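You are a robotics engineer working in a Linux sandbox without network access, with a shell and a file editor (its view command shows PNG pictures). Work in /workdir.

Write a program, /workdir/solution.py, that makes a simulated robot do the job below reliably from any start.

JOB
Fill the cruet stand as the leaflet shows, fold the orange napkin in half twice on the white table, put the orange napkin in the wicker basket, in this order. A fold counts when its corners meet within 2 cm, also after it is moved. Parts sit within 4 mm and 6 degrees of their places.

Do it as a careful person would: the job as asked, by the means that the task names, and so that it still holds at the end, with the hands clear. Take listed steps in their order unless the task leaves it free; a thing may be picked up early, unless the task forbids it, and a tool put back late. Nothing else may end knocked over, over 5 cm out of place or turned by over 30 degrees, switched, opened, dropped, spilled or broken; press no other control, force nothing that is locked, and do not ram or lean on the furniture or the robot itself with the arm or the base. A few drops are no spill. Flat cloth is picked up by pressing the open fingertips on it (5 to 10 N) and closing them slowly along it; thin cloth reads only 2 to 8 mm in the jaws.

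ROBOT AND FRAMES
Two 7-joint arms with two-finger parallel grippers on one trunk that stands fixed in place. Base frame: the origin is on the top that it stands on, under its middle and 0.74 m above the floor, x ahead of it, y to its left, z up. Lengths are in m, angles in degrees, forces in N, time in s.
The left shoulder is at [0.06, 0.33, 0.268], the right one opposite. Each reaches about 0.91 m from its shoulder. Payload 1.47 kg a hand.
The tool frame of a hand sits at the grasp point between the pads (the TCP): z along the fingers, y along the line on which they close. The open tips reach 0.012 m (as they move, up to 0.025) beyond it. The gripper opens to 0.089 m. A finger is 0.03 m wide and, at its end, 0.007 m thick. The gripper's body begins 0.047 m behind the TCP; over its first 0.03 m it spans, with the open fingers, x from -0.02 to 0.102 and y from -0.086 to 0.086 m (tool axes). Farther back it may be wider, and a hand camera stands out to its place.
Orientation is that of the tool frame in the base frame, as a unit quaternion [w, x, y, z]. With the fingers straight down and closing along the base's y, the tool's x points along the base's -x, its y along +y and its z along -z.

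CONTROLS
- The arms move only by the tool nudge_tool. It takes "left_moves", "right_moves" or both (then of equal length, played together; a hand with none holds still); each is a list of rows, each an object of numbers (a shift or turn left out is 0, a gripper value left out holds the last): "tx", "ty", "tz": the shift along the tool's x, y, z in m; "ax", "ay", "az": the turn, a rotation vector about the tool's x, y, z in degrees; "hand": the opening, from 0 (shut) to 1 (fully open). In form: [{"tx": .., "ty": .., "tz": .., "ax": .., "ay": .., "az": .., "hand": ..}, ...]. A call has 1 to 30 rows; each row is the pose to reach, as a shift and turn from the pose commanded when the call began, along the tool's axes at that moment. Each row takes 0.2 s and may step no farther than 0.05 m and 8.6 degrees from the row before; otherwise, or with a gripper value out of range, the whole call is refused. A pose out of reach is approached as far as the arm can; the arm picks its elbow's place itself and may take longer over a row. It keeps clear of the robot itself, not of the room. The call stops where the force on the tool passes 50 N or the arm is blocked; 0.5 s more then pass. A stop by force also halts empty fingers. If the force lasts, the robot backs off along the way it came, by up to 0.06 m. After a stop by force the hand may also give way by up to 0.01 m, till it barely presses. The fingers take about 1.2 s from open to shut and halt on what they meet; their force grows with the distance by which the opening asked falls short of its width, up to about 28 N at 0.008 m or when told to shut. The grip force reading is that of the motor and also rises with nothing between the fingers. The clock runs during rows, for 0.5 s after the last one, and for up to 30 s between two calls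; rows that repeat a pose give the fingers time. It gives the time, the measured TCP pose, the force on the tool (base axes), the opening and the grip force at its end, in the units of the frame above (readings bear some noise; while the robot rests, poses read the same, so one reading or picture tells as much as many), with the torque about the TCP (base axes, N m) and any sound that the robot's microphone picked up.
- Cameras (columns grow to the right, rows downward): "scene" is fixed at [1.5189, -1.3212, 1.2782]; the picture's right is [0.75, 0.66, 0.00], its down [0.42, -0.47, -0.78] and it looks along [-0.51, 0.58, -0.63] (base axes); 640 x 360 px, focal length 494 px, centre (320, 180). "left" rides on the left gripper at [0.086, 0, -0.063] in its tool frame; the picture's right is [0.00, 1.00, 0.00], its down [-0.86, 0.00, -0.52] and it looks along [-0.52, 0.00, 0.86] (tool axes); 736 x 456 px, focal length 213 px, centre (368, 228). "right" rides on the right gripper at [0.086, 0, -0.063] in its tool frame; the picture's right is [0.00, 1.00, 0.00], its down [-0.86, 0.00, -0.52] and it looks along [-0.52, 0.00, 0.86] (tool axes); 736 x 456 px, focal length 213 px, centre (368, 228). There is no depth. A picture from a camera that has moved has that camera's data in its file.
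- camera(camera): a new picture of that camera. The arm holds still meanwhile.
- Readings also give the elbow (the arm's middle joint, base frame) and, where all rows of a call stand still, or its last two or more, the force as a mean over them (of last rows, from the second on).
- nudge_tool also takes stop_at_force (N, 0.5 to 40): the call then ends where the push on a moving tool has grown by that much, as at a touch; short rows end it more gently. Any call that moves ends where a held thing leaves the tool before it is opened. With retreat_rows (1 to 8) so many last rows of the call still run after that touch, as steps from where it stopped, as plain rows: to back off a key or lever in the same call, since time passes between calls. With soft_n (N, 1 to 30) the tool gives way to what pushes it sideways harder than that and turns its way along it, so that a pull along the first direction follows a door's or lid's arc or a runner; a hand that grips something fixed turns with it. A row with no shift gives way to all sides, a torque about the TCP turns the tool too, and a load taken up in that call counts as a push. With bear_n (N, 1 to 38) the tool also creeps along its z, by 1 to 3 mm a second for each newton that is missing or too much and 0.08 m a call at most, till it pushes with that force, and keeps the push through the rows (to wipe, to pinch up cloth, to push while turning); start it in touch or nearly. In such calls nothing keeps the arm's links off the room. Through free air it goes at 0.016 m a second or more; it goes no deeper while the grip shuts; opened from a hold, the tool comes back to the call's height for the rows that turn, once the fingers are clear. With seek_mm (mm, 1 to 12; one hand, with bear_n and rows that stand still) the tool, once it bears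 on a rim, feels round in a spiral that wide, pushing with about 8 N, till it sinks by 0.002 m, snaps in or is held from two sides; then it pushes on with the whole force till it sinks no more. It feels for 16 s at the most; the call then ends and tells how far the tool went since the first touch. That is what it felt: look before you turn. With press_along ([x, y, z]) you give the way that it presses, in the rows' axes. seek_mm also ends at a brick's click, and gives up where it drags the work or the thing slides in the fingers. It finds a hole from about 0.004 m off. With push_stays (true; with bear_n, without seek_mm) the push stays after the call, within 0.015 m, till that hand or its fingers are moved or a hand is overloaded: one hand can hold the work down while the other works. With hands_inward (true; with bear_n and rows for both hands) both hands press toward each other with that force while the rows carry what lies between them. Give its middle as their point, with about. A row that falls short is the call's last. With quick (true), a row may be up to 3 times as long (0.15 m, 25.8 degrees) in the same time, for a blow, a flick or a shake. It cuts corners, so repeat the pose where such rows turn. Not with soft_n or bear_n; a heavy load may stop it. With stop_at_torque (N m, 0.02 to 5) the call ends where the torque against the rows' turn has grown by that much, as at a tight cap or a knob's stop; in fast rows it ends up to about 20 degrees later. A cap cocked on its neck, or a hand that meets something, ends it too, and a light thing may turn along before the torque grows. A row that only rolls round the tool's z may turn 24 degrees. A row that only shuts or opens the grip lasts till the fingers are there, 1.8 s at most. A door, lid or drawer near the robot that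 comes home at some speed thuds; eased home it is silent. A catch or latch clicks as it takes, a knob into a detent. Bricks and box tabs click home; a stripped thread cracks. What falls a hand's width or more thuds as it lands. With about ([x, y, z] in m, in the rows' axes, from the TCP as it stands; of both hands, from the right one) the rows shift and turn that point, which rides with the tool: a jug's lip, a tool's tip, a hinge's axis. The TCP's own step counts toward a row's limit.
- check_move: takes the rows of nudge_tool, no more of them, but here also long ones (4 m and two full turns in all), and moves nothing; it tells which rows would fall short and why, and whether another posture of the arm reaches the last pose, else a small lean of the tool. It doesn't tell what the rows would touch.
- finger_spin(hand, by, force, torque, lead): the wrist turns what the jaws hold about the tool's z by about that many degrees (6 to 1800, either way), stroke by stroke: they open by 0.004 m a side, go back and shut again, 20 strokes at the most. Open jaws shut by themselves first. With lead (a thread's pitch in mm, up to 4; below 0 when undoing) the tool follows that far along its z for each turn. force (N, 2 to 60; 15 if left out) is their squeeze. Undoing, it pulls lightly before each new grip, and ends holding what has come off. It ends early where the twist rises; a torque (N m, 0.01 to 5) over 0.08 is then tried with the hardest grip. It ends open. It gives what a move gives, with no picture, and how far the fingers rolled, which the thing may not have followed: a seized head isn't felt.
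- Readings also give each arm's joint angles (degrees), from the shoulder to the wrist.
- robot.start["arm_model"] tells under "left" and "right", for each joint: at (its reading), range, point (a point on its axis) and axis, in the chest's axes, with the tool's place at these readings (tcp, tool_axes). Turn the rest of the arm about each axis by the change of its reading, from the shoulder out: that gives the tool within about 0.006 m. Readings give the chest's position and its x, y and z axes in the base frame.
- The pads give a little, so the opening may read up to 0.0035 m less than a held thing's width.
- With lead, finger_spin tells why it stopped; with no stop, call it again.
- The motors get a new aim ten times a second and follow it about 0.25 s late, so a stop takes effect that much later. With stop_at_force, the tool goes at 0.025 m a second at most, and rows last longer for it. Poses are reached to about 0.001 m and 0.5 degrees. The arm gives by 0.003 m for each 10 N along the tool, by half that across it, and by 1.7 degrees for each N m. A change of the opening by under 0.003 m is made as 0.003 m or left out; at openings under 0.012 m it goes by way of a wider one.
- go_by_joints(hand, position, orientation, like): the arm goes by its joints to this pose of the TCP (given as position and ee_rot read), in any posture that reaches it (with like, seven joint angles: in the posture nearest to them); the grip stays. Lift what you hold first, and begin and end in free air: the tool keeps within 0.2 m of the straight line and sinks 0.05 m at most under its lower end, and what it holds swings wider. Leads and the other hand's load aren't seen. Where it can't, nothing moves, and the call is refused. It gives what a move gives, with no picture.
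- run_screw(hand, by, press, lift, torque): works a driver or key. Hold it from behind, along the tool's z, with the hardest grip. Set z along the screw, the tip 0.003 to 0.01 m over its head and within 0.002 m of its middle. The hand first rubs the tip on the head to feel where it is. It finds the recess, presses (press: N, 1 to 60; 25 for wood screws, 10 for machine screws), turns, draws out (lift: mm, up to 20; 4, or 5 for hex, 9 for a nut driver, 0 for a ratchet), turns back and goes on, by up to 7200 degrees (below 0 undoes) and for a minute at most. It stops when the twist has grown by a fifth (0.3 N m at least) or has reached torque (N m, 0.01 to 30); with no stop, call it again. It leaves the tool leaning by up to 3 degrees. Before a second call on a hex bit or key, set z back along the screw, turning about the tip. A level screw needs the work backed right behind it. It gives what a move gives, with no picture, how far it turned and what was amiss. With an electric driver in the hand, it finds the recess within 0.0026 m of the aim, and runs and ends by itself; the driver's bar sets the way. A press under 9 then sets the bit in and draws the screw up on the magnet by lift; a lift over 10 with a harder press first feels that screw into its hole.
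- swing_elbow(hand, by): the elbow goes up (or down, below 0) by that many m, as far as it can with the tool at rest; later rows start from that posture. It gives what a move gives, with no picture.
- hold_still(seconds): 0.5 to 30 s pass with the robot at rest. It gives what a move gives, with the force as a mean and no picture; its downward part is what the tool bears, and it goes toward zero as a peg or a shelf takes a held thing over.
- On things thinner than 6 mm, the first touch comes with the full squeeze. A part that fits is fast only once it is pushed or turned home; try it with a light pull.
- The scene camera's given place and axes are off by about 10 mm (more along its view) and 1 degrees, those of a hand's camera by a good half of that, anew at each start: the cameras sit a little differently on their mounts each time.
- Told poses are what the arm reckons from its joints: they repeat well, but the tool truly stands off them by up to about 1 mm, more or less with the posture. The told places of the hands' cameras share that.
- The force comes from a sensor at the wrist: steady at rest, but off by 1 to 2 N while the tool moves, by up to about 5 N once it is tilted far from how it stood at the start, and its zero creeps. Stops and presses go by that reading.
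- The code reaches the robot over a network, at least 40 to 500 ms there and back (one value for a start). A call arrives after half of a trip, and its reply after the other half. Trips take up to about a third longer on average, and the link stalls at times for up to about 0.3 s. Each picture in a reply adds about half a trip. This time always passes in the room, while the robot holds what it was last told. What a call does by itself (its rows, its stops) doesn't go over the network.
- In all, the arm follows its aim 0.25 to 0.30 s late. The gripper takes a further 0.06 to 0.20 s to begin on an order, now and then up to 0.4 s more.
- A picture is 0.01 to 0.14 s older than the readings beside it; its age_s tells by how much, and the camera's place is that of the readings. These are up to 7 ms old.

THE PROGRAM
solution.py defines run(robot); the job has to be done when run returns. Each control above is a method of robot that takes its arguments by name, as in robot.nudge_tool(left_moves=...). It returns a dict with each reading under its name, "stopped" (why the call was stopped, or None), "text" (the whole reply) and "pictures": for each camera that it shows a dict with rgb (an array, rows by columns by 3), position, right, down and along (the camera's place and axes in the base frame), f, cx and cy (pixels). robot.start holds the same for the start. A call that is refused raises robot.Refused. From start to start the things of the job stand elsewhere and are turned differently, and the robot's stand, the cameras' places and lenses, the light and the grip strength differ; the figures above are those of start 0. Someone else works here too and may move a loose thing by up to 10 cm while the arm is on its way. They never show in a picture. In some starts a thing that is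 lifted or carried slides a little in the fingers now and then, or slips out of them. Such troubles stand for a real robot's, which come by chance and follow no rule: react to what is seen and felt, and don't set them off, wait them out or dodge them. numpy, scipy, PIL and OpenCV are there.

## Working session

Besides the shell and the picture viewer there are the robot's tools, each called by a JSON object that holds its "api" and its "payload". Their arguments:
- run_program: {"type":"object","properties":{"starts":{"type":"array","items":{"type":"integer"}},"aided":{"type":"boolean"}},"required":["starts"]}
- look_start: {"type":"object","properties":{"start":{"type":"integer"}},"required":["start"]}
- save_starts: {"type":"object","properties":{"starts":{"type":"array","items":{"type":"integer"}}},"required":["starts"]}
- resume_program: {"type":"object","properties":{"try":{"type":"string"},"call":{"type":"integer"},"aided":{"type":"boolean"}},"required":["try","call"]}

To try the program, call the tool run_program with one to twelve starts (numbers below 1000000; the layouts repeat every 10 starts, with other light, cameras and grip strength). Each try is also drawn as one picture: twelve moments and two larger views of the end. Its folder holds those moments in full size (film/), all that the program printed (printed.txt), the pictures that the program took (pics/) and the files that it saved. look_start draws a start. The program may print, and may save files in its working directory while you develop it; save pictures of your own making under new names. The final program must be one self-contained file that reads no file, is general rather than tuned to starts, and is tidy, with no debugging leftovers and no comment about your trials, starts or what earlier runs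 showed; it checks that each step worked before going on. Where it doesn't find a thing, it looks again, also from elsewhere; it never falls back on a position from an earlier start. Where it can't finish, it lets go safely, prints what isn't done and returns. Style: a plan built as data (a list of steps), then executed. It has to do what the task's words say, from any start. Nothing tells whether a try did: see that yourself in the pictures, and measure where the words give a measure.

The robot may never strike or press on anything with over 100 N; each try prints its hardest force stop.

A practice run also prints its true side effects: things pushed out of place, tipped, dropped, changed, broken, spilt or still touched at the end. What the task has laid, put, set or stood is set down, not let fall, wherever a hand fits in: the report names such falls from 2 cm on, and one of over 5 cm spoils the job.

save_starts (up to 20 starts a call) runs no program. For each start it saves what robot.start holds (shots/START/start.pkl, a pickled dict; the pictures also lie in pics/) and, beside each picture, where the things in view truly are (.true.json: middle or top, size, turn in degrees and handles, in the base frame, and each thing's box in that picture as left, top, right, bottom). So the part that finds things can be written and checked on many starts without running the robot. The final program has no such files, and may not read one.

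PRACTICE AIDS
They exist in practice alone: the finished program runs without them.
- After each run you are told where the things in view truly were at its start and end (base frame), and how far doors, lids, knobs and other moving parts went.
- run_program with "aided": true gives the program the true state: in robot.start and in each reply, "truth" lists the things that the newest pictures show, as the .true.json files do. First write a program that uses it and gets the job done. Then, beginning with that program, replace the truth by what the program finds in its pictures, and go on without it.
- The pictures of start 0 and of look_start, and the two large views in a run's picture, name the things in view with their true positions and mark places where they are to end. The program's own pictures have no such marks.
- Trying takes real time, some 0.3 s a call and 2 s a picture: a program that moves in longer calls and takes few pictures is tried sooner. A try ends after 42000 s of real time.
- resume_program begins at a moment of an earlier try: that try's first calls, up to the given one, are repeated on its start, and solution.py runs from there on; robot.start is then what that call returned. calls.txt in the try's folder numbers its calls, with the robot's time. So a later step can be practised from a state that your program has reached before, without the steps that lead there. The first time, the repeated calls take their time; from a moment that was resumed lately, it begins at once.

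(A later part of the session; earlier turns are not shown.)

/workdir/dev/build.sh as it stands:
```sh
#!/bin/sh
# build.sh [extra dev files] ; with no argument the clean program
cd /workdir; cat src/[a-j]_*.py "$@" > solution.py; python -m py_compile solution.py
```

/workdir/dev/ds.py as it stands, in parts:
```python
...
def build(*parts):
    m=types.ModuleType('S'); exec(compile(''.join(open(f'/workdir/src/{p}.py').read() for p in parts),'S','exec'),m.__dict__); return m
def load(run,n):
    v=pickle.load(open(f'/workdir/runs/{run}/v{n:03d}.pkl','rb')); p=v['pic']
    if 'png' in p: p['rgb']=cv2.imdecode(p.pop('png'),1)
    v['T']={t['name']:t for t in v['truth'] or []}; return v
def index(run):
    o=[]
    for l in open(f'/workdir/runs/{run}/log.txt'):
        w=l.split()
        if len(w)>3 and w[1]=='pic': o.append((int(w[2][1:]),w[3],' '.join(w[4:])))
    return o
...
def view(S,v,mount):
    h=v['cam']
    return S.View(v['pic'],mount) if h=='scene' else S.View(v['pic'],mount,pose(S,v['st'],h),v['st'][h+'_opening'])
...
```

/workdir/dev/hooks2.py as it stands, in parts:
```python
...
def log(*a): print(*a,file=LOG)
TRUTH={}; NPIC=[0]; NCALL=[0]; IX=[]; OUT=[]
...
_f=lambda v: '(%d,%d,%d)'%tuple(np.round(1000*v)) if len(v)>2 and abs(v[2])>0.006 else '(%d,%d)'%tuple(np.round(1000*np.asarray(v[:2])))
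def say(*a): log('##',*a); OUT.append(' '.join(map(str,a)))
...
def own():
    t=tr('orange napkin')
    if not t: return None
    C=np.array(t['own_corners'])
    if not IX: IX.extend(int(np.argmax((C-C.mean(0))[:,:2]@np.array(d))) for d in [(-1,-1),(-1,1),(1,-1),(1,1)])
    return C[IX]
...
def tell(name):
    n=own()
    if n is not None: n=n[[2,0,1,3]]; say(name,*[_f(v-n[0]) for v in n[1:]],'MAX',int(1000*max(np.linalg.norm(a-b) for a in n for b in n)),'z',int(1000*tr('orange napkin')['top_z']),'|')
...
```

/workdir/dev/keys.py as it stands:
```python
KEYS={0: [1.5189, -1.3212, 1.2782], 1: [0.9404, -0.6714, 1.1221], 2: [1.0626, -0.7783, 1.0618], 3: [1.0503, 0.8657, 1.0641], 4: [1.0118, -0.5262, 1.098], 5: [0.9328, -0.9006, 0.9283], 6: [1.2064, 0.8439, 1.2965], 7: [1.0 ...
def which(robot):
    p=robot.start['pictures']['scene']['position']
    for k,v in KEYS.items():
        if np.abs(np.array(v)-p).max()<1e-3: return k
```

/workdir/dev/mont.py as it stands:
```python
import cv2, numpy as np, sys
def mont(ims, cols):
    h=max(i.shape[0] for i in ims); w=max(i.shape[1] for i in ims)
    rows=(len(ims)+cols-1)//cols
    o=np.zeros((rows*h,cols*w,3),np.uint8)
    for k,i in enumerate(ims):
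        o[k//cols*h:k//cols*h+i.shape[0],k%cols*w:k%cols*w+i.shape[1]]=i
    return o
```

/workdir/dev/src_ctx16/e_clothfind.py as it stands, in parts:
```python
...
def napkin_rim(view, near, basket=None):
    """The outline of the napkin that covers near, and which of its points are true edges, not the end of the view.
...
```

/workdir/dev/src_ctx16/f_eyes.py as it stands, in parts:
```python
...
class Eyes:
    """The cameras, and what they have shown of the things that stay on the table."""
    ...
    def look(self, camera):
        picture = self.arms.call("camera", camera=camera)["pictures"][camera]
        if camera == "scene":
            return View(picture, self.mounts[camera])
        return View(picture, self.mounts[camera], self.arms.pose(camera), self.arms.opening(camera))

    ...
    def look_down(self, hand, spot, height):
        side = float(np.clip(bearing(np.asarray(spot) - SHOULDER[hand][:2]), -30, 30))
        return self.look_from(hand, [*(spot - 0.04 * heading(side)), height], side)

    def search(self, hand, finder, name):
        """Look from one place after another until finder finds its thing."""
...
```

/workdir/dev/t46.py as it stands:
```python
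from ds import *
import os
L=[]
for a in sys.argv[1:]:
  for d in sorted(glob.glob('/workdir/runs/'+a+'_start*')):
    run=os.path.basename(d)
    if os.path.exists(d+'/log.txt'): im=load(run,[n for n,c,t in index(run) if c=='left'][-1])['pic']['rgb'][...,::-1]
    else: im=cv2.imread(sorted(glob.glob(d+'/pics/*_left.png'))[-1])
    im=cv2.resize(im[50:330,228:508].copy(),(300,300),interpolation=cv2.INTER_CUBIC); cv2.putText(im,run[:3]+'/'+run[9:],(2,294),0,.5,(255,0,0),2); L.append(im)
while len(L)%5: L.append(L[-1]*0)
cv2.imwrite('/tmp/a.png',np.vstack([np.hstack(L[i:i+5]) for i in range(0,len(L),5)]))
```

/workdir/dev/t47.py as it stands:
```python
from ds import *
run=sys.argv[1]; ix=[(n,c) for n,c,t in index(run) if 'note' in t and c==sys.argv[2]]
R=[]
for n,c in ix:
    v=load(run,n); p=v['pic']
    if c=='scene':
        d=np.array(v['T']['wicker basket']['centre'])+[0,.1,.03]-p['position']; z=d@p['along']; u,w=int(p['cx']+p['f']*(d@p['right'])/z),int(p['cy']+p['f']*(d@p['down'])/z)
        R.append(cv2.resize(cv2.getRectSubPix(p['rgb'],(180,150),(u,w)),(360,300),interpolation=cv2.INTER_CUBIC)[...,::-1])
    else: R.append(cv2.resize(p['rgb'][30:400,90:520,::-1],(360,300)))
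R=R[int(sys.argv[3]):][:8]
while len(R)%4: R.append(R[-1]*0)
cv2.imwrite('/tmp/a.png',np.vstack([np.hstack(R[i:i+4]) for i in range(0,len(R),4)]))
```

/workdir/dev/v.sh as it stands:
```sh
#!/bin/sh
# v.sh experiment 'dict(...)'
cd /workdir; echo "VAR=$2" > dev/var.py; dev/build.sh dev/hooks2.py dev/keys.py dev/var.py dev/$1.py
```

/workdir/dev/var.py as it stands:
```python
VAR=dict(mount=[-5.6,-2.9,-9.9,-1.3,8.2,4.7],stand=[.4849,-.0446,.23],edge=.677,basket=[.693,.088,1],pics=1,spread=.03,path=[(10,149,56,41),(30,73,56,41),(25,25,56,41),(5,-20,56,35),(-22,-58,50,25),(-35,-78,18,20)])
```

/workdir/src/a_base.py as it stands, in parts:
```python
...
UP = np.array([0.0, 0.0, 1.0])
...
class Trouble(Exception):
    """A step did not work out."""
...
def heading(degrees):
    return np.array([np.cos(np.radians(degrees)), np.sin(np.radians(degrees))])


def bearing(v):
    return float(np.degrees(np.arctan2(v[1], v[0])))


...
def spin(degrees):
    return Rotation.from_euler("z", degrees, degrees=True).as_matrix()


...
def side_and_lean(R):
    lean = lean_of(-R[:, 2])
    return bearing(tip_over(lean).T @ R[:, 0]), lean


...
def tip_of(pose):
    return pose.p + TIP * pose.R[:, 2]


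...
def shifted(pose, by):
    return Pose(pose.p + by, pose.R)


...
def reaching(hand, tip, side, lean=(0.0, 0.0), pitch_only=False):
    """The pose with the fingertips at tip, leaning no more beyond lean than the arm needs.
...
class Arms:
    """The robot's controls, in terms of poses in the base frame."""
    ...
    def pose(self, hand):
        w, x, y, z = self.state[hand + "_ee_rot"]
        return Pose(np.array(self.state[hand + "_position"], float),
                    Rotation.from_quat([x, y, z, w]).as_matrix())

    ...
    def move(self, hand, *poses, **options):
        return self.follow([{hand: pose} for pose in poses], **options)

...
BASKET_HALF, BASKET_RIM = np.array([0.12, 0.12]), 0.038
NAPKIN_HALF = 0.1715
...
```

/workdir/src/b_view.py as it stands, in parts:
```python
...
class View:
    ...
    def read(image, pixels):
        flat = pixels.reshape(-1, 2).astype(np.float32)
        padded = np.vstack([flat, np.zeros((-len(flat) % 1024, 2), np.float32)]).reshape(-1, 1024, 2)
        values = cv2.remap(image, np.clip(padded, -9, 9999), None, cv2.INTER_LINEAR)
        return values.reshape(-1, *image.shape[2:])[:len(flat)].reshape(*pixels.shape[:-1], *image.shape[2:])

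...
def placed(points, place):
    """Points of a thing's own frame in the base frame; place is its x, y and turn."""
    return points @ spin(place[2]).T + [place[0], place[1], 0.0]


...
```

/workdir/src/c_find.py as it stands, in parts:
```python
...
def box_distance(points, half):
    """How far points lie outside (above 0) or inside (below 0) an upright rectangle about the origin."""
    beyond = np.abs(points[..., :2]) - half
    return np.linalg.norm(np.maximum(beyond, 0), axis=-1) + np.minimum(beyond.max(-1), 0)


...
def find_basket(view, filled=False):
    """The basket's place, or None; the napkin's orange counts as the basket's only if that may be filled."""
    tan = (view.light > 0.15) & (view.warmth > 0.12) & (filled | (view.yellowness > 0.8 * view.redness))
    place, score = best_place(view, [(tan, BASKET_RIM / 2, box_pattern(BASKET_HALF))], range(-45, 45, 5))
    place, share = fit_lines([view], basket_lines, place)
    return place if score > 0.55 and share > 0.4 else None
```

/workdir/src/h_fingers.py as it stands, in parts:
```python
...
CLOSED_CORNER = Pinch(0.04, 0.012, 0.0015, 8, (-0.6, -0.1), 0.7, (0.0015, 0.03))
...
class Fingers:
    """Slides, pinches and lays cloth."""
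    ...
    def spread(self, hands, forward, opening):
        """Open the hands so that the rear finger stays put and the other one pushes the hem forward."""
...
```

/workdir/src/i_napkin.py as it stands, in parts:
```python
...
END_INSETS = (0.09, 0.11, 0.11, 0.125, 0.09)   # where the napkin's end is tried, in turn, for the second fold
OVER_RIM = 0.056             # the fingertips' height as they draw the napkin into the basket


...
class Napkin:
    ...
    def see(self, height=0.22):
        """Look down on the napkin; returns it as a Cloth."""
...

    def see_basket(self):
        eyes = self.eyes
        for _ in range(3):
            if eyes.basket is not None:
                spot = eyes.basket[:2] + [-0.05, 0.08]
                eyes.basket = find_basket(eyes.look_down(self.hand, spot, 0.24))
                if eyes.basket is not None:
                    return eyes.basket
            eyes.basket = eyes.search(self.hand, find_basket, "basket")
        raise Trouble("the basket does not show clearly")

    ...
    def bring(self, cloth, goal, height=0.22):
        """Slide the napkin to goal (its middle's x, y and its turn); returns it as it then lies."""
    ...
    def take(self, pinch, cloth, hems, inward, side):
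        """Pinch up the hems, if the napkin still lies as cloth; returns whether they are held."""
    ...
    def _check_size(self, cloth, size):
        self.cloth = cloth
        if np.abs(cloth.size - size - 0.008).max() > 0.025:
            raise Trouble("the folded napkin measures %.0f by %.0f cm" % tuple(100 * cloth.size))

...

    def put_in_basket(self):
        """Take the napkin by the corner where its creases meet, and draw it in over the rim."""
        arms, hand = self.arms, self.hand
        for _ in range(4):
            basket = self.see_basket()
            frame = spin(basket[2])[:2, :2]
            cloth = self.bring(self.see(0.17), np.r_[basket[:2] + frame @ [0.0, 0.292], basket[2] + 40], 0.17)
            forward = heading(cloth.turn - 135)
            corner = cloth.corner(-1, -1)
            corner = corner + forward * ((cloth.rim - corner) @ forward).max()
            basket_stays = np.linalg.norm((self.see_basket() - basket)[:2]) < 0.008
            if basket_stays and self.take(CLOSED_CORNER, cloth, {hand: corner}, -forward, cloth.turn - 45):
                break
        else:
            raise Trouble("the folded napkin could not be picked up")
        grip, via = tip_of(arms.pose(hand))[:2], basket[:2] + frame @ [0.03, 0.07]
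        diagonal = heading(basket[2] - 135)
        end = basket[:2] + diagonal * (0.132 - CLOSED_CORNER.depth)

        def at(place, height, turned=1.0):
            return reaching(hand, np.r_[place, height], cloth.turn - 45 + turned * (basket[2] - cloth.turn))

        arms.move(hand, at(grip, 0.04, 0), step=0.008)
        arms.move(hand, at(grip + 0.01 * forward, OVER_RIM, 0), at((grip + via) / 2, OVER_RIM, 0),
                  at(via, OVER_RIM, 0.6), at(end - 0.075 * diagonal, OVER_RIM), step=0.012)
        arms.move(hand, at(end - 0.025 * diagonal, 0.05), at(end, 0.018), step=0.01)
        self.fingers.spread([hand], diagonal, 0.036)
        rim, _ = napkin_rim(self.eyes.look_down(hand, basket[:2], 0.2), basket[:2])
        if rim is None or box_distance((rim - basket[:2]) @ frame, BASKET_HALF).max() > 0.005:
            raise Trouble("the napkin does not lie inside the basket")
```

```bash
cd /workdir/dev; python - <<'EOF'
from ds import *
run='072_start101'; ix=[n for n,c,t in index(run) if c=='left'][-8:]
R=[cv2.resize(load(run,n)['pic']['rgb'][30:400,90:520,::-1],(360,300)) for n in ix]
cv2.imwrite('/tmp/a.png',np.vstack([np.hstack(R[i:i+4]) for i in range(0,len(R),4)]))
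EOF
```

```text
(no output)
```

View /tmp/a.png

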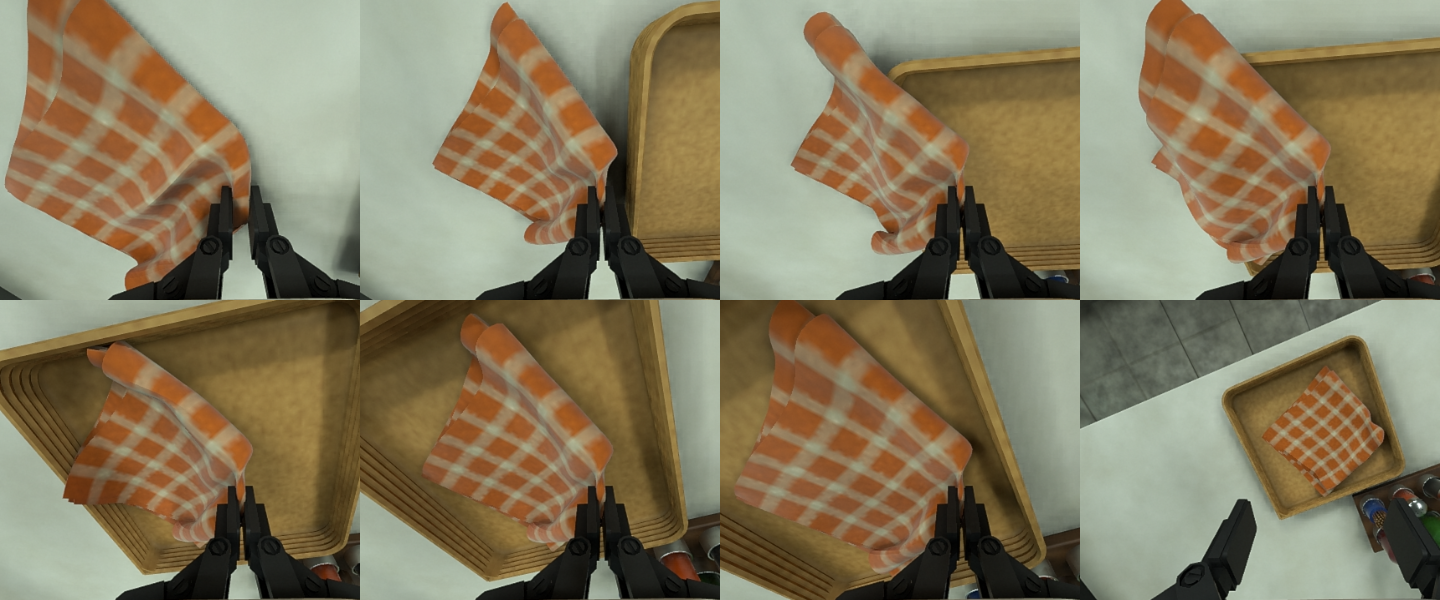

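```bash
cd /workdir/dev; cat > t48.py <<'EOF'
from ds import *
import os,time
S=build('a_base','b_view','c_find')
for d in sorted(glob.glob('/workdir/runs/05[0-5]_start*')+glob.glob('/workdir/runs/06[89]_start*')+glob.glob('/workdir/runs/07?_start*')):
    run=os.path.basename(d)
    if not os.path.exists(d+'/log.txt'): continue
    ix=[n for n,c,t in index(run) if 'note' in t and c=='scene']
    if not ix: continue
    o=[];p0=None
    for n in ix:
        p=S.find_basket(view(S,load(run,n),np.zeros(6)),True)
        if p0 is None: p0=p
        o.append('None' if p is None else '%d'%(1000*np.linalg.norm((p-p0)[:2])))
    print(run,np.round(load(run,ix[0])['pic']['position'],1),*o)
EOF
time python t48.py
```

```text
050_start30 [ 1.1 -1.2  1.1] 0 0 2 2 1 2 1
051_start30 [ 1.1 -1.2  1.1] 0 0 2 1 2 2 1
052_start30 [ 1.1 -1.2  1.1] 0 0 2 2 2 2 1
054_start24 [ 0.9 -0.8  1.4] 0 0 0 0 0 0 0
055_start24 [ 0.9 -0.8  1.4] 0 0 1 0 0 0 0
068_start101 [ 0.9 -0.6  1.2] 0 0 0 1 0 2 2 2
069_start101 [ 0.9 -0.6  1.2] 0 0 0 2 0 5 0 1
070_start101 [ 0.9 -0.6  1.2] 0 0 1 1 1 3 1 2
071_start101 [ 0.9 -0.6  1.2] 0 0 0 0 1 1 None None
072_start101 [ 0.9 -0.6  1.2] 0 0 1 1 1 4 5
real	0m11.680s
user	0m10.184s
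sys	0m0.439s
```

```bash
cd /workdir; cp -r src dev/src_ctx17; python - <<'EOF'
s=open('src/i_napkin.py').read()
a=s.index('    def put_in_basket(self):')
s=s[:a]+'''    def put_in_basket(self):
        """Take the napkin by the corner where its creases meet, and draw it in over the rim."""
        for _ in range(5):
            if not self._take_corner():
                continue
            self._draw_in()
            basket = self.see_basket(filled=True)
            rim, _ = napkin_rim(self.eyes.look_down(self.hand, basket[:2], 0.2), basket[:2])
            if rim is not None:
                outside = box_distance((rim - basket[:2]) @ spin(basket[2])[:2, :2], BASKET_HALF)
                if outside.max() < 0.005:
                    return
                if outside.min() < -0.03:
                    raise Trouble("the napkin hangs over the basket's rim")
            self.middle = None
        raise Trouble("the napkin does not lie in the basket")

    def _take_corner(self):
        basket = self.see_basket()
        cloth = self.see(0.17)
        self._check_size(cloth, (NAPKIN_HALF, NAPKIN_HALF))
        cloth = self.bring(cloth, np.r_[placed(np.array([0.0, 0.292, 0.0]), basket)[:2], basket[2] + WAY_IN[0][3]], 0.17)
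        forward = heading(cloth.turn - 135)
        corner = cloth.corner(-1, -1)
        corner = corner + forward * ((cloth.rim - corner) @ forward).max()
        return (np.linalg.norm((self.see_basket() - basket)[:2]) < 0.008
                and self.take(CLOSED_CORNER, cloth, {self.hand: corner}, -forward, cloth.turn - 45))

    def _draw_in(self):
        """Lead the corner along WAY_IN and let go; if the basket starts to slide, go on higher."""
        arms, eyes, hand = self.arms, self.eyes, self.hand

        def at(x, y, height, turn):
            return reaching(hand, placed(np.array([x, y, height]), eyes.basket), eyes.basket[2] + turn - 45)

        before, more = find_basket(eyes.look("scene"), filled=True), 0.0
        arms.move(hand, reaching(hand, np.r_[tip_of(arms.pose(hand))[:2], 0.05], self.facing - 45), step=0.008)
        for x, y, height, turn in WAY_IN[:-1]:
            arms.move(hand, at(x, y, height + more, turn), step=0.012)
            now = find_basket(eyes.look("scene"), filled=True)
            if before is not None and now is not None and np.linalg.norm((now - before)[:2]) > 0.012:
                eyes.basket, before, more = eyes.basket + now - before, now, min(more + 0.04, 0.12)
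                arms.move(hand, shifted(arms.pose(hand), UP * 0.04), step=0.012)
        arms.move(hand, at(*WAY_IN[-1]), step=0.01)
        self.fingers.spread([hand], heading(eyes.basket[2] + WAY_IN[-1][3] - 135), 0.03)
'''
s=s.replace('''OVER_RIM = 0.056             # the fingertips' height as they draw the napkin into the basket
''','''
# The way of the napkin's corner into the basket: x and y in the basket's frame, height, and the napkin's turn.
# The hand turns no faster than the trailing cloth does, or the layers would shift.
WAY_IN = ((0.008, 0.165, 0.07, 40), (0.018, 0.13, 0.07, 40), (0.026, 0.097, 0.07, 40), (0.03, 0.064, 0.064, 40),
          (0.025, 0.025, 0.056, 40), (0.005, -0.02, 0.056, 35), (-0.022, -0.056, 0.05, 25), (-0.033, -0.072, 0.018, 20))
''')
s=s.replace('''    def see_basket(self):
        eyes = self.eyes
        for _ in range(3):
            if eyes.basket is not None:
                spot = eyes.basket[:2] + [-0.05, 0.08]
                eyes.basket = find_basket(eyes.look_down(self.hand, spot, 0.24))
                if eyes.basket is not None:
                    return eyes.basket
            eyes.basket = eyes.search(self.hand, find_basket, "basket")
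''','''    def see_basket(self, filled=False):
        eyes = self.eyes
        for _ in range(3):
            if eyes.basket is not None:
                spot = eyes.basket[:2] + [-0.05, 0.08]
                eyes.basket = find_basket(eyes.look_down(self.hand, spot, 0.24), filled)
                if eyes.basket is not None:
                    return eyes.basket
            eyes.basket = eyes.search(self.hand, lambda view: find_basket(view, filled), "basket")
''')
open('src/i_napkin.py','w').write(s)
EOF
awk 'length>120{print FILENAME": "FNR}' src/*.py; dev/v.sh e37 "$(cat dev/b101),steps=['put_in_basket'],facing=45)"
```

```text
src/i_napkin.py: 223
```

{"api": "resume_program", "payload": {"try": "057_start101", "call": 262, "aided": true}}

```text
start 101: the program ran to its end; ended at 524 s after 43 calls; force stops 0; side effects: none; picture: runs/073_start101/film.png
truly, at the start (base frame, m): cruet stand middle [0.485, -0.045, 0.082], turned 90.0 degrees; table oil bottle middle [0.684, -0.261, 0.068], turned 88.0 degrees; green sauce bottle middle [0.774, -0.265, 0.068], turned 88.0 degrees; table vinegar bottle middle [0.594, -0.257, 0.068], turned 88.0 degrees; table salt shaker middle [0.646, -0.334, 0.037], turned 88.0 degrees; table pepper shaker middle [0.786, -0.34, 0.037], turned 88.0 degrees; table paprika shaker middle [0.576, -0.331, 0.037], turned 88.0 degrees; toothpick holder middle [0.716, -0.337, 0.037], turned 88.0 degrees; orange napkin middle [0.612, 0.437, 0.0], its own corners [[0.8, 0.272, 0.001], [0.774, 0.615, 0.001], [0.433, 0.595, 0.001], [0.459, 0.253, 0.001]], 100% lying open; white table top [0.39, 0.075, 0.0], turned 90.0 degrees; wicker basket inside top [0.693, 0.088, 0.004], turned 91.0 degrees; cruet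 leaflet middle [0.27, -0.297, 0.133], turned 90.0 degrees
truly, at the end (base frame, m): cruet stand middle [0.486, -0.045, 0.082], turned 90.0 degrees; table oil bottle middle [0.462, -0.116, 0.078], turned 81.0 degrees; green sauce bottle middle [0.461, -0.044, 0.078], turned 82.0 degrees; table vinegar bottle middle [0.462, 0.028, 0.078], turned 80.0 degrees; table salt shaker middle [0.527, -0.128, 0.047], turned 88.0 degrees; table pepper shaker middle [0.528, -0.073, 0.047], turned 81.0 degrees; table paprika shaker middle [0.527, -0.017, 0.047], turned 83.0 degrees; toothpick holder middle [0.528, 0.039, 0.047], turned 89.0 degrees; orange napkin middle [0.696, 0.076, 0.008], its own corners [[0.76, 0.169, 0.005], [0.741, 0.178, 0.005], [0.745, 0.179, 0.007], [0.74, 0.178, 0.008]], 27% lying open; white table top [0.39, 0.075, 0.0], turned 90.0 degrees; wicker basket inside top [0.693, 0.088, 0.004], turned 91.0 degrees; wicker basket middle [0.693, 0.088, 0.019], turned 91.0 degrees; cruet leaflet middle [0.27, -0.297, 0.133], turned 90.0 degrees; brown cruet tray middle [0.682, -0.294, 0.006], turned 88.0 degrees
o 3.3  BASKET (-20,9) (-15,10) (-19,9) MAX 22 z 30 |
```

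```bash
cd /workdir/dev; cat > t49.py <<'EOF'
from ds import *
import os
S=build('a_base')
for a in sys.argv[1:]:
  for d in sorted(glob.glob('/workdir/runs/'+a+'_start*')):
    run=os.path.basename(d); o=[]
    ix=[n for n,c,t in index(run) if c=='scene' and ('note' in t or '_draw_in' in t)]
    if not ix: continue
    for n in ix:
        v=load(run,n); C=np.array(v['T']['orange napkin']['own_corners']); b=np.array(v['T']['wicker basket']['centre'])
        if n==ix[0]: top=C[:,2].argmax() if len(sys.argv)>99 else None; op=v['st']['left_opening']
        tip=S.tip_of(pose(S,v['st'],'left')); a_=S.bearing(C.mean(0)[:2]-tip[:2])-45
        o.append((tip[1]-b[1],(C-C.mean(0))@S.spin(a_),a_,C[:,2].mean()))
    top=0 if '101' in run else int(np.linalg.norm(o[-1][1][:,:2],axis=1).argmax())
    print(run[:3],run[9:],'o%.1f'%(op*1000),*['%d:a%d(%d,%d)'%(1000*y,a_,*(c[top,:2]*4000/3)) for y,c,a_,z in o])
EOF
python t49.py 068 069 070 071 072 073; python t46.py 072 073; python - <<'EOF'
import cv2; a=cv2.imread('/tmp/a.png'); cv2.imwrite('/tmp/a.png',a[:,:600])
EOF
```

```text
068 101 o12.3 226:a38(1,-2) 218:a33(1,-1) 148:a36(1,-1) 72:a22(5,-7) 30:a7(8,-12) -9:a1(10,-6) -45:a-2(10,-11) -64:a-3(11,-13)
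069 101 o11.2 218:a39(1,-2) 209:a34(1,-3) 145:a36(1,-4) 72:a24(4,-7) 27:a7(9,-9) -14:a3(9,-10) -52:a-3(8,-12) -69:a-4(9,-12)
070 101 o4.4 227:a40(2,-2) 217:a33(4,-3) 149:a30(3,-3) 72:a24(7,-10) 31:a9(10,-12) -10:a4(10,-8) -46:a0(7,-12) -65:a0(8,-12)
071 101 o12.3 226:a40(3,0) 151:a39(2,-3) 77:a48(2,-4) 33:a51(3,-3) -17:a50(-1,-6) -56:a50(2,-4) -76:a49(2,-3) -81:a50(3,-4)
072 101 o11.2 227:a39(1,-2) 150:a42(1,-2) 75:a43(2,-3) 27:a42(3,-2) -18:a38(6,-5) -56:a28(2,-6) -76:a23(2,-6)
073 101 o3.3 227:a38(2,-4) 167:a35(3,-2) 132:a36(3,-3) 99:a38(3,-3) 66:a34(6,-7) 27:a30(15,-8) -17:a25(20,-8) -54:a18(14,-12)
```

```bash
cd /workdir; wc -l runs/073_start101/calls.txt; tail -25 runs/073_start101/calls.txt | tr '\n' ';'; grep -n "pinch\|_draw_in" runs/073_start101/log.txt | cut -c1-150 | head -14; cd dev; sed -i "s/if 'note' in t and c==sys.argv\[2\]/if ('note' in t or '_draw' in t) and c==sys.argv[2]/" t47.py; python t47.py 073_start101 scene 0
```

```text
305 runs/073_start101/calls.txt
281 495.4 s nudge_tool;282 497.3 s nudge_tool;283 497.4 s camera;284 499.7 s nudge_tool;285 501.5 s nudge_tool;286 501.7 s camera;287 503.4 s nudge_tool;288 503.5 s camera;289 505.0 s nudge_tool;290 505.1 s camera;291 506.6 s nudge_tool;292 506.7 s camera;293 508.4 s nudge_tool;294 508.6 s camera;295 510.5 s nudge_tool;296 510.6 s camera;297 512.3 s nudge_tool;298 512.4 s camera;299 514.3 s nudge_tool;300 516.4 s nudge_tool;301 518.6 s nudge_tool;302 520.8 s nudge_tool;303 521.0 s camera;304 523.5 s nudge_tool;305 523.6 s camera;15:14 485.8 put_in_basket/_take_corner/take/pinch   L1 [0.6763, 0.2892, 0.0564] F[-0.2, -0.1, -0.1] M[0.01, -0.02, 0.01] o0.0519 g0.1 J[11.2, 40.2, -8
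16:15 487.2 put_in_basket/_take_corner/take/pinch   L4 [0.6779, 0.2884, 0.0328] F[-0.3, 0.0, 0.2] M[0.0, -0.03, 0.01] o0.0519 g0.1 J[10.8, 42.5, -8.1,
17:16 489.1 put_in_basket/_take_corner/take/pinch/_level  {'bear_n': 8, 'push_stays': True} L6 [0.6793, 0.2892, 0.0227] F[-0.7, 0.2, 6.9] M[0.2, 0.05,
18:17 490.6 put_in_basket/_take_corner/take/pinch/_level  {'bear_n': 8, 'push_stays': True} L4 [0.6793, 0.2893, 0.0226] F[-1.2, 0.2, 7.3] M[0.17, 0.04
19:18 492.1 put_in_basket/_take_corner/take/pinch/_level  {'bear_n': 8, 'push_stays': True} L4 [0.6796, 0.2887, 0.0228] F[-2.4, 0.4, 7.8] M[0.06, 0.12
20:19 495.4 put_in_basket/_take_corner/take/pinch  {'bear_n': 8} L13 [0.6827, 0.3136, 0.0259] F[1.1, 0.3, 7.4] M[0.04, -0.08, 0.03] o0.0033 g12.5 J[10
21:20 497.3 put_in_basket/_take_corner/take/pinch   L6 [0.6803, 0.3135, 0.0269] F[-0.1, 0.0, 2.0] M[0.01, -0.05, 0.02] o0.0033 g12.6 J[10.8, 43.5, -10
23:21 pic v006 scene put_in_basket/_draw_in
24:22 499.7 put_in_basket/_draw_in   L7 [0.6801, 0.3149, 0.0739] F[-0.3, 0.1, 0.1] M[0.0, -0.04, 0.02] o0.0029 g12.6 J[7.5, 38.7, -7.8, 88.5, 6.4, 53.
25:23 501.5 put_in_basket/_draw_in   L6 [0.6969, 0.2558, 0.0952] F[-0.1, 0.1, -0.3] M[-0.01, 0.0, 0.02] o0.0029 g12.3 J[12.0, 41.5, -7.3, 80.0, 5.3, 5
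26:24 pic v007 scene put_in_basket/_draw_in
27:25 503.4 put_in_basket/_draw_in   L4 [0.7076, 0.2208, 0.0946] F[-0.1, 0.2, 0.2] M[-0.02, 0.0, 0.02] o0.0029 g12.7 J[14.0, 44.8, -6.6, 74.3, 5.4, 61
28:26 pic v008 scene put_in_basket/_draw_in
29:27 505.0 put_in_basket/_draw_in   L3 [0.7155, 0.1871, 0.0946] F[-0.3, 0.3, 0.1] M[-0.03, -0.05, 0.02] o0.0029 g12.6 J[16.1, 48.4, -6.1, 68.1, 5.2, 
```

View /tmp/a.png

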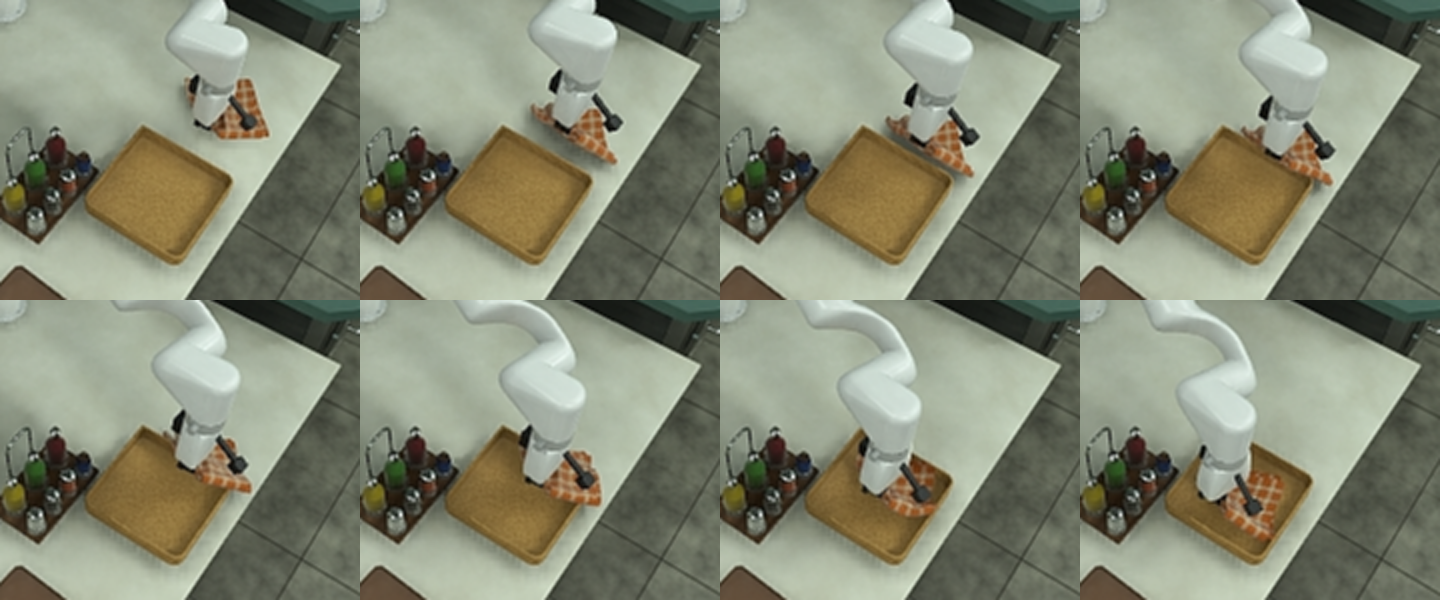

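```bash
cd /workdir; cat > dev/e45.py <<'EOF'

def run(robot):
    arms=Arms(robot); eyes=Eyes(arms); eyes.mounts['left'][:]=np.array(VAR['mount'])/1000
    F=Fingers(arms); hand='left'; eyes.look('scene'); IX.extend([3,2,0,1])
    basket=np.array(VAR['basket']); b0=np.array(TRUTH['wicker basket inside']['top'][:2]); frame=spin(basket[2])[:2,:2]
    def note(k):
        if VAR.get('pics',0): eyes.look(hand)
        eyes.look('scene'); n=own(); a=bearing(n.mean(0)[:2]-tip_of(arms.pose(hand))[:2])-45
        say('%d:a%d'%(k,a),int(1000*np.linalg.norm(np.array(TRUTH['wicker basket inside']['top'][:2])-b0)) or '',_f(((n[2]-n[[0,1,3]].mean(0))@spin(a))[:2]))
    arms.move(hand,reaching(hand,np.r_[tip_of(arms.pose(hand))[:2],.05],side_and_lean(arms.pose(hand).R)[0]),step=0.008)
    for x,y,z,t in VAR['path']:
        arms.move(hand,reaching(hand,np.r_[basket[:2]+frame@[x/1000,y/1000],z/1000],basket[2]+t-45),step=VAR.get('step',.012)); note(y)
    F.spread([hand],heading(basket[2]+t-135),VAR.get('spread',0.03)); eyes.look_down(hand,basket[:2],0.2); tell('END'); print(*OUT)
EOF
dev/v.sh e45 "$(cat dev/b101),pics=1,path=[(10,149,56,41),(30,73,56,41),(25,25,56,41),(5,-20,56,35),(-22,-58,50,25),(-33,-72,18,20)])"
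```

```text
(no output)
```

{"api": "resume_program", "payload": {"try": "073_start101", "call": 282, "aided": true}}

```text
start 101: the program ran to its end; ended at 519 s after 24 calls; force stops 0; side effects: none; picture: runs/074_start101/film.png
truly, at the start (base frame, m): cruet stand middle [0.485, -0.045, 0.082], turned 90.0 degrees; table oil bottle middle [0.684, -0.261, 0.068], turned 88.0 degrees; green sauce bottle middle [0.774, -0.265, 0.068], turned 88.0 degrees; table vinegar bottle middle [0.594, -0.257, 0.068], turned 88.0 degrees; table salt shaker middle [0.646, -0.334, 0.037], turned 88.0 degrees; table pepper shaker middle [0.786, -0.34, 0.037], turned 88.0 degrees; table paprika shaker middle [0.576, -0.331, 0.037], turned 88.0 degrees; toothpick holder middle [0.716, -0.337, 0.037], turned 88.0 degrees; orange napkin middle [0.612, 0.437, 0.0], its own corners [[0.8, 0.272, 0.001], [0.774, 0.615, 0.001], [0.433, 0.595, 0.001], [0.459, 0.253, 0.001]], 100% lying open; white table top [0.39, 0.075, 0.0], turned 90.0 degrees; wicker basket inside top [0.693, 0.088, 0.004], turned 91.0 degrees; cruet leaflet middle [0.27, -0.297, 0.133], turned 90.0 degrees
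truly, at the end (base frame, m): cruet stand middle [0.486, -0.045, 0.082], turned 90.0 degrees; table oil bottle middle [0.462, -0.116, 0.078], turned 81.0 degrees; green sauce bottle middle [0.461, -0.044, 0.078], turned 82.0 degrees; table vinegar bottle middle [0.462, 0.028, 0.078], turned 80.0 degrees; table salt shaker middle [0.527, -0.128, 0.047], turned 88.0 degrees; table pepper shaker middle [0.528, -0.073, 0.047], turned 81.0 degrees; table paprika shaker middle [0.527, -0.017, 0.047], turned 83.0 degrees; toothpick holder middle [0.528, 0.039, 0.047], turned 89.0 degrees; orange napkin middle [0.697, 0.073, 0.008], its own corners [[0.759, 0.168, 0.005], [0.742, 0.176, 0.005], [0.745, 0.177, 0.006], [0.741, 0.175, 0.007]], 27% lying open; white table top [0.39, 0.075, 0.0], turned 90.0 degrees; wicker basket inside top [0.693, 0.088, 0.004], turned 91.0 degrees; wicker basket middle [0.693, 0.088, 0.019], turned 91.0 degrees; cruet leaflet middle [0.27, -0.297, 0.133], turned 90.0 degrees; brown cruet tray middle [0.682, -0.294, 0.006], turned 88.0 degrees
149:a37  (4,-3) 73:a36  (5,-6) 25:a32  (13,-7) -20:a27  (18,-8) -58:a19  (12,-11) -72:a16  (13,-12) END (-18,7) (-14,9) (-17,8) MAX 19 z 30 |
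```

```bash
cd /workdir/dev; cat > t50.py <<'EOF'
from ds import *
run=sys.argv[1]; ix=[n for n,c,t in index(run) if c=='left'][-8:]
R=[cv2.resize(load(run,n)['pic']['rgb'][30:400,90:520,::-1],(360,300)) for n in ix]
while len(R)%4: R.append(R[-1]*0)
cv2.imwrite('/tmp/a.png',np.vstack([np.hstack(R[i:i+4]) for i in range(0,len(R),4)]))
EOF
python t50.py 074_start101; cd ..; dev/v.sh e45 "$(cat dev/b101),path=[(-10,150,56,42),(-3,75,56,44),(0,25,56,45),(-3,-20,56,40),(-22,-58,50,28),(-33,-72,18,22)])"
```

```text
(no output)
```

View /tmp/a.png

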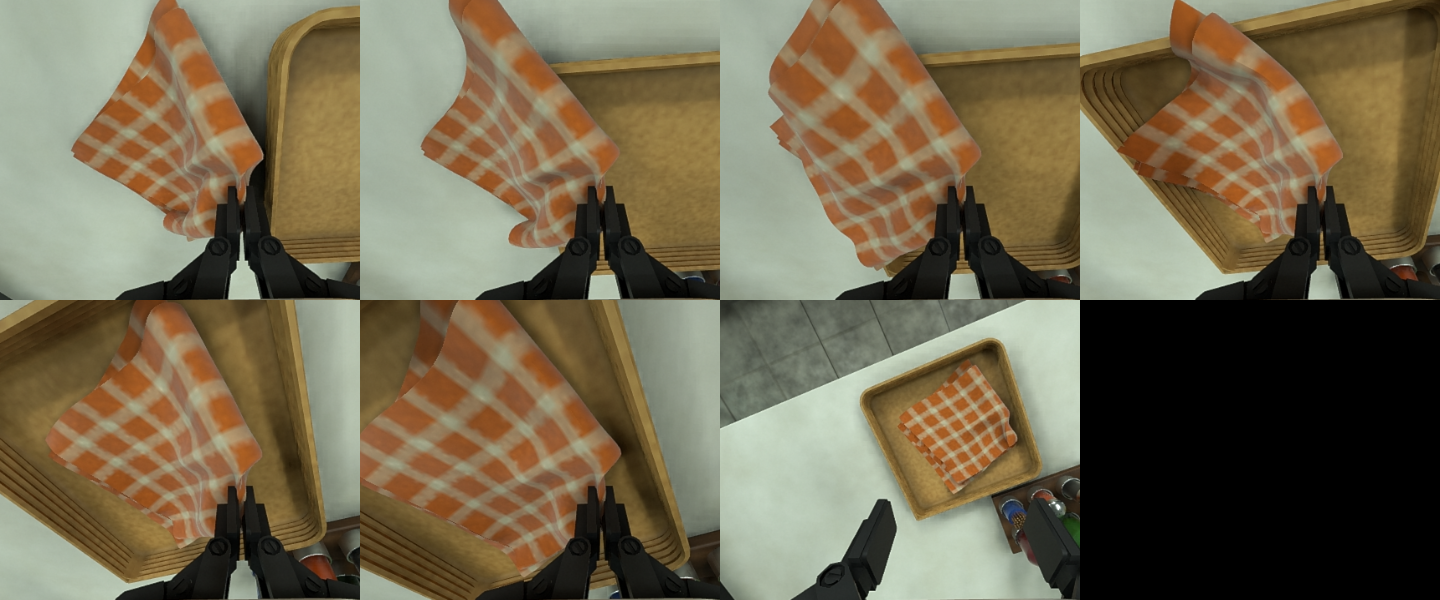

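{"api": "resume_program", "payload": {"try": "073_start101", "call": 282, "aided": true}}

```text
start 101: the program ran to its end; ended at 518 s after 18 calls; force stops 0; side effects: none; picture: runs/075_start101/film.png
truly, at the start (base frame, m): cruet stand middle [0.485, -0.045, 0.082], turned 90.0 degrees; table oil bottle middle [0.684, -0.261, 0.068], turned 88.0 degrees; green sauce bottle middle [0.774, -0.265, 0.068], turned 88.0 degrees; table vinegar bottle middle [0.594, -0.257, 0.068], turned 88.0 degrees; table salt shaker middle [0.646, -0.334, 0.037], turned 88.0 degrees; table pepper shaker middle [0.786, -0.34, 0.037], turned 88.0 degrees; table paprika shaker middle [0.576, -0.331, 0.037], turned 88.0 degrees; toothpick holder middle [0.716, -0.337, 0.037], turned 88.0 degrees; orange napkin middle [0.612, 0.437, 0.0], its own corners [[0.8, 0.272, 0.001], [0.774, 0.615, 0.001], [0.433, 0.595, 0.001], [0.459, 0.253, 0.001]], 100% lying open; white table top [0.39, 0.075, 0.0], turned 90.0 degrees; wicker basket inside top [0.693, 0.088, 0.004], turned 91.0 degrees; cruet leaflet middle [0.27, -0.297, 0.133], turned 90.0 degrees
truly, at the end (base frame, m): cruet stand middle [0.486, -0.045, 0.082], turned 90.0 degrees; table oil bottle middle [0.462, -0.116, 0.078], turned 81.0 degrees; green sauce bottle middle [0.461, -0.044, 0.078], turned 82.0 degrees; table vinegar bottle middle [0.462, 0.028, 0.078], turned 80.0 degrees; table salt shaker middle [0.527, -0.128, 0.047], turned 88.0 degrees; table pepper shaker middle [0.528, -0.073, 0.047], turned 81.0 degrees; table paprika shaker middle [0.527, -0.017, 0.047], turned 83.0 degrees; toothpick holder middle [0.528, 0.039, 0.047], turned 89.0 degrees; orange napkin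 middle [0.693, 0.074, 0.008], its own corners [[0.75, 0.173, 0.005], [0.728, 0.18, 0.005], [0.732, 0.183, 0.006], [0.728, 0.18, 0.007]], 27% lying open; white table top [0.39, 0.075, 0.0], turned 90.0 degrees; wicker basket inside top [0.693, 0.088, 0.004], turned 91.0 degrees; wicker basket middle [0.693, 0.088, 0.019], turned 91.0 degrees; cruet leaflet middle [0.27, -0.297, 0.133], turned 90.0 degrees; brown cruet tray middle [0.682, -0.294, 0.006], turned 88.0 degrees
150:a35  (4,-4) 75:a38  (4,-4) 25:a37  (13,-8) -20:a34  (21,-13) -58:a24  (15,-14) -72:a21  (16,-14) END (-22,7) (-18,10) (-22,7) MAX 23 z 31 |
```

```bash
cd /workdir/dev; cat > t51.py <<'EOF'
from ds import *
import os,re,ast
S=build('a_base')
rows=[]
for a in sys.argv[1:]:
  for d in sorted(glob.glob('/workdir/runs/'+a+'_start*')):
    run=os.path.basename(d); ix=index(run)
    pre=[n for n,c,t in ix if 'put_in_basket' in t and '_hem_close' in t]
    if not pre: continue
    f=[n for n,c,t in ix if 'fold_once' in t and '_hem_close' in t][-1]
    C=np.array(load(run,f)['T']['orange napkin']['own_corners']); IX=[int(np.argmax((C-C.mean(0))[:,:2]@S.spin(-15)[:2,:2]@np.array(q))) for q in [(-1,-1),(-1,1),(1,-1),(1,1)]]
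    o=[]
    for n in (pre[-1],[n for n,c,t in ix if c=='left'][-1]):
        T=load(run,n)['T']['orange napkin']; C=np.array(T['own_corners'])[IX]; a_=S.bearing(C.mean(0)[:2]-T['centre'][:2])-45
        o.append(((C[2]-C[[0,1,3]])@S.spin(a_))[:,:2]*1000)
    P=open(d+'/printed.txt').read(); op=re.findall(r'\| o ([\d.]+)',P)
    rows.append(o); f=lambda m:' '.join('(%3d,%3d)'%tuple(v) for v in m)
    print(run[1:3],'%3s'%run[9:],'%4s'%op[-1],f(o[0]),'->',f(o[1]-o[0]))
R=np.array(rows); np.save('/tmp/R.npy',R); print('median pre',np.median(R[:,0],0).round().tolist(),'shift',np.median(R[:,1]-R[:,0],0).round().tolist())
EOF
python t51.py 048 053
```

```text
48   2  3.1 (  6, -6) (  0,  2) (  2, -1) -> (  2,  8) (  3, -2) (  1, -1)
48  21  2.8 ( 10, -5) (  0,  4) (  0,  3) -> ( -5, -7) ( -2, -8) ( -3, -4)
48  23 10.0 (  5, -5) (  0,  2) (  4,  0) -> ( -2,  3) ( -2, -3) ( -5, -4)
48  27  2.7 (  6, -6) ( -2,  1) (  0,  0) -> (  1,  4) (  1, -4) (  0, -5)
48  29  3.6 ( 15, -2) (  8,  2) (  2,  0) -> (  1,  0) (  0,-12) (  2, -9)
48  30  4.8 (  7, -5) (  0,  0) (  3, -2) -> (  9,  0) ( 11,-14) ( 12,-14)
48  38  2.6 ( 13, -7) (  4,  5) (  4,  0) -> (  0, -9) (  5,-10) (  3, -9)
48  39 12.5 (  3, -5) (  0,  0) (  2, -1) -> ( 10, -8) ( 12,-16) ( 12,-14)
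48   5  2.9 (  3, -5) (  0,  0) (  4, -3) -> ( -2,  4) ( -3, -3) ( -3, -1)
48   6 10.3 (  7, -6) (  0,  2) (  3,  0) -> (  0,  3) (  0, -3) ( -2, -2)
53  13  3.2 ( -5,-11) ( -9, -6) ( 21,-18) -> (  1, -7) ( -1,-12) ( -1, -2)
53  24 11.2 (  1, -6) (  0,  0) (  6, -4) -> (  6, -2) (  7,-23) (  5,-19)
53  29  2.9 (  4, -3) ( -1,  3) (  4,  0) -> (  1,  0) (  2, -7) ( -1, -2)
53  30 10.8 (  1, -5) ( -2,  2) (  5, -1) -> (  4,  1) (  2,-10) ( -2, -7)
53  38  3.6 (  3, -3) ( -1,  2) (  3,  0) -> (  3,  0) (  3, -6) (  0, -4)
53  39 12.5 (  4, -5) (  0,  3) (  4,  0) -> (  6, -3) ( 10,-14) (  6,-12)
53  41  3.5 (  2, -4) ( -4,  4) (  1,  1) -> (  1,  2) (  2, -4) ( -3, -5)
53  42  3.2 (  1, -4) (  0,  4) (  4,  2) -> (  0,  0) ( -8,  0) ( -9,  2)
53  43  3.1 (  2, -7) ( -2,  4) (  7, -1) -> (  0, -4) (  0, -9) ( -4, -3)
53  45 10.8 (  6, -6) (  0,  3) (  4,  0) -> ( -4,  1) ( -2, -1) (-10, -4)
53  46 11.5 (  7, -3) (  1,  7) (  4,  3) -> (  3, -1) (  8,-11) (  5, -8)
median pre [[5.0, -6.0], [-0.0, 3.0], [4.0, -1.0]] shift [[2.0, 0.0], [2.0, -9.0], [-2.0, -5.0]]
```

```bash
cd /workdir/dev; cat > t52.py <<'EOF'
import numpy as np, itertools
from scipy.optimize import minimize
R=np.load('/tmp/R.npy')   # rows: [pre,post][L4-L3, L4-L2, L4-L1]
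pos=lambda m: np.concatenate([np.zeros(m.shape[:-2]+(1,2)),-m],-2)   # L4,L3,L2,L1
pre=pos(R[11:,0]); sh=pos(R[:,1]-R[:,0])
p0=np.array([(0,0),(-4,5),(0,-1),(-2,4)])
extra=np.array([[(0,0),(-12,12),(-8,16),(-12,18)],[(0,0),(-10,17),(-6,14),(-9,13)],[(0,0),(-11,12),(-5,13),(-10,15)],[(0,0),(-15,15),(-10,15),(-14,15)]])-p0
sh=np.concatenate([sh,extra[[0,3]]])
rng=np.random.default_rng(0)
A=pre[rng.integers(len(pre),size=20000)]+rng.normal(0,1.5,(20000,4,2)); B=sh[rng.integers(len(sh),size=20000)]*rng.uniform(.8,1.2,(20000,1,1))+rng.normal(0,1.5,(20000,4,2))
def spread(P): return np.max([np.linalg.norm(P[:,i]-P[:,j],axis=1) for i,j in itertools.combinations(range(4),2)],0)
def off(q):
    dx,dy,r,l,s=q
    return np.array([(dx,dy),(dx+r,dy-s),(l,s),(0,0)])
def fail(q,soft=1.5):
    m=np.maximum(spread(A+off(q)),spread(A+off(q)+B)); return (1/(1+np.exp(-(m-20)/soft))).mean()
print('pre mean',(pre-pre[:,3:]).mean(0).round(1).tolist(),'sd',(pre-pre[:,3:]).std(0).round(1).tolist())
print('now',fail(np.zeros(5),.1))
for name,mask in (('f2',[1,1,0,0,0]),('f2+x',[1,1,1,1,0]),('all',[1,1,1,1,1])):
    r=minimize(lambda q:fail(q*mask),np.zeros(5),method='Powell'); print(name,(r.x*mask).round(1),fail(r.x*mask,.1))
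EOF
python t52.py; grep -h -o "F1 R.*|.*F2[^|]*|" ../runs/053_start*/printed.txt | cut -c1-110
```

```text
pre mean [[4.8, 0.1], [1.1, 5.3], [5.9, -3.5], [0.0, 0.0]] sd [[1.6, 2.2], [2.7, 1.7], [2.0, 1.1], [0.0, 0.0]]
now 0.1849132923735729
f2 [-1.7  1.5  0.   0.   0. ] 0.15293919849824056
f2+x [-8.   2.5  8.3 -4.8  0. ] 0.06630857957195192
all [-6.5  7.6  7.7 -3.   4.8] 0.03492679657936311
F1 R (8,-4) L (29,-12) | o 4.4  F2 (6,11) (9,6,-9) (-20,18,-9) MAX 31 z 24 |
F1 R (-4,2) L (7,-4) | o 4.4  F2 (-1,6) (0,0) (-7,4) MAX 8 z 29 |
F1 R (-4,5) L (4,-3) | o 4.0  F2 (-4,4) (2,-3) (-3,0) MAX 9 z 29 |
F1 R (-5,4,8) L (9,-3) | o 4.1  F2 (0,5) (3,-3) (-5,1) MAX 8 z 34 |
F1 R (-4,5) L (5,-3) | o 4.0  F2 (-4,5) (1,-2) (-4,0) MAX 8 z 29 |
F1 R (-5,5) L (5,-4) | o 4.0  F2 (-5,5) (-1,-4) (-5,0) MAX 9 z 29 |
F1 R (-3,5) L (6,-3) | o 4.4  F2 (-3,5) (4,-4) (-2,-1) MAX 11 z 31 |
F1 R (-1,6) L (5,-2) | o 4.8  F2 (-1,5) (0,-5) (-5,-3) MAX 10 z 29 |
F1 R (-3,4) L (10,-5) | o 4.1  F2 (-2,7) (3,-4) (-7,1) MAX 12 z 31 |
F1 R (-7,3) L (4,-4) | o 4.0  F2 (-6,7) (0,-3) (-4,0) MAX 11 z 29 |
F1 R (-8,4) L (3,-4) | o 4.6  F2 (-7,5) (-2,-7) (-5,-2) MAX 12 z 30 |
```

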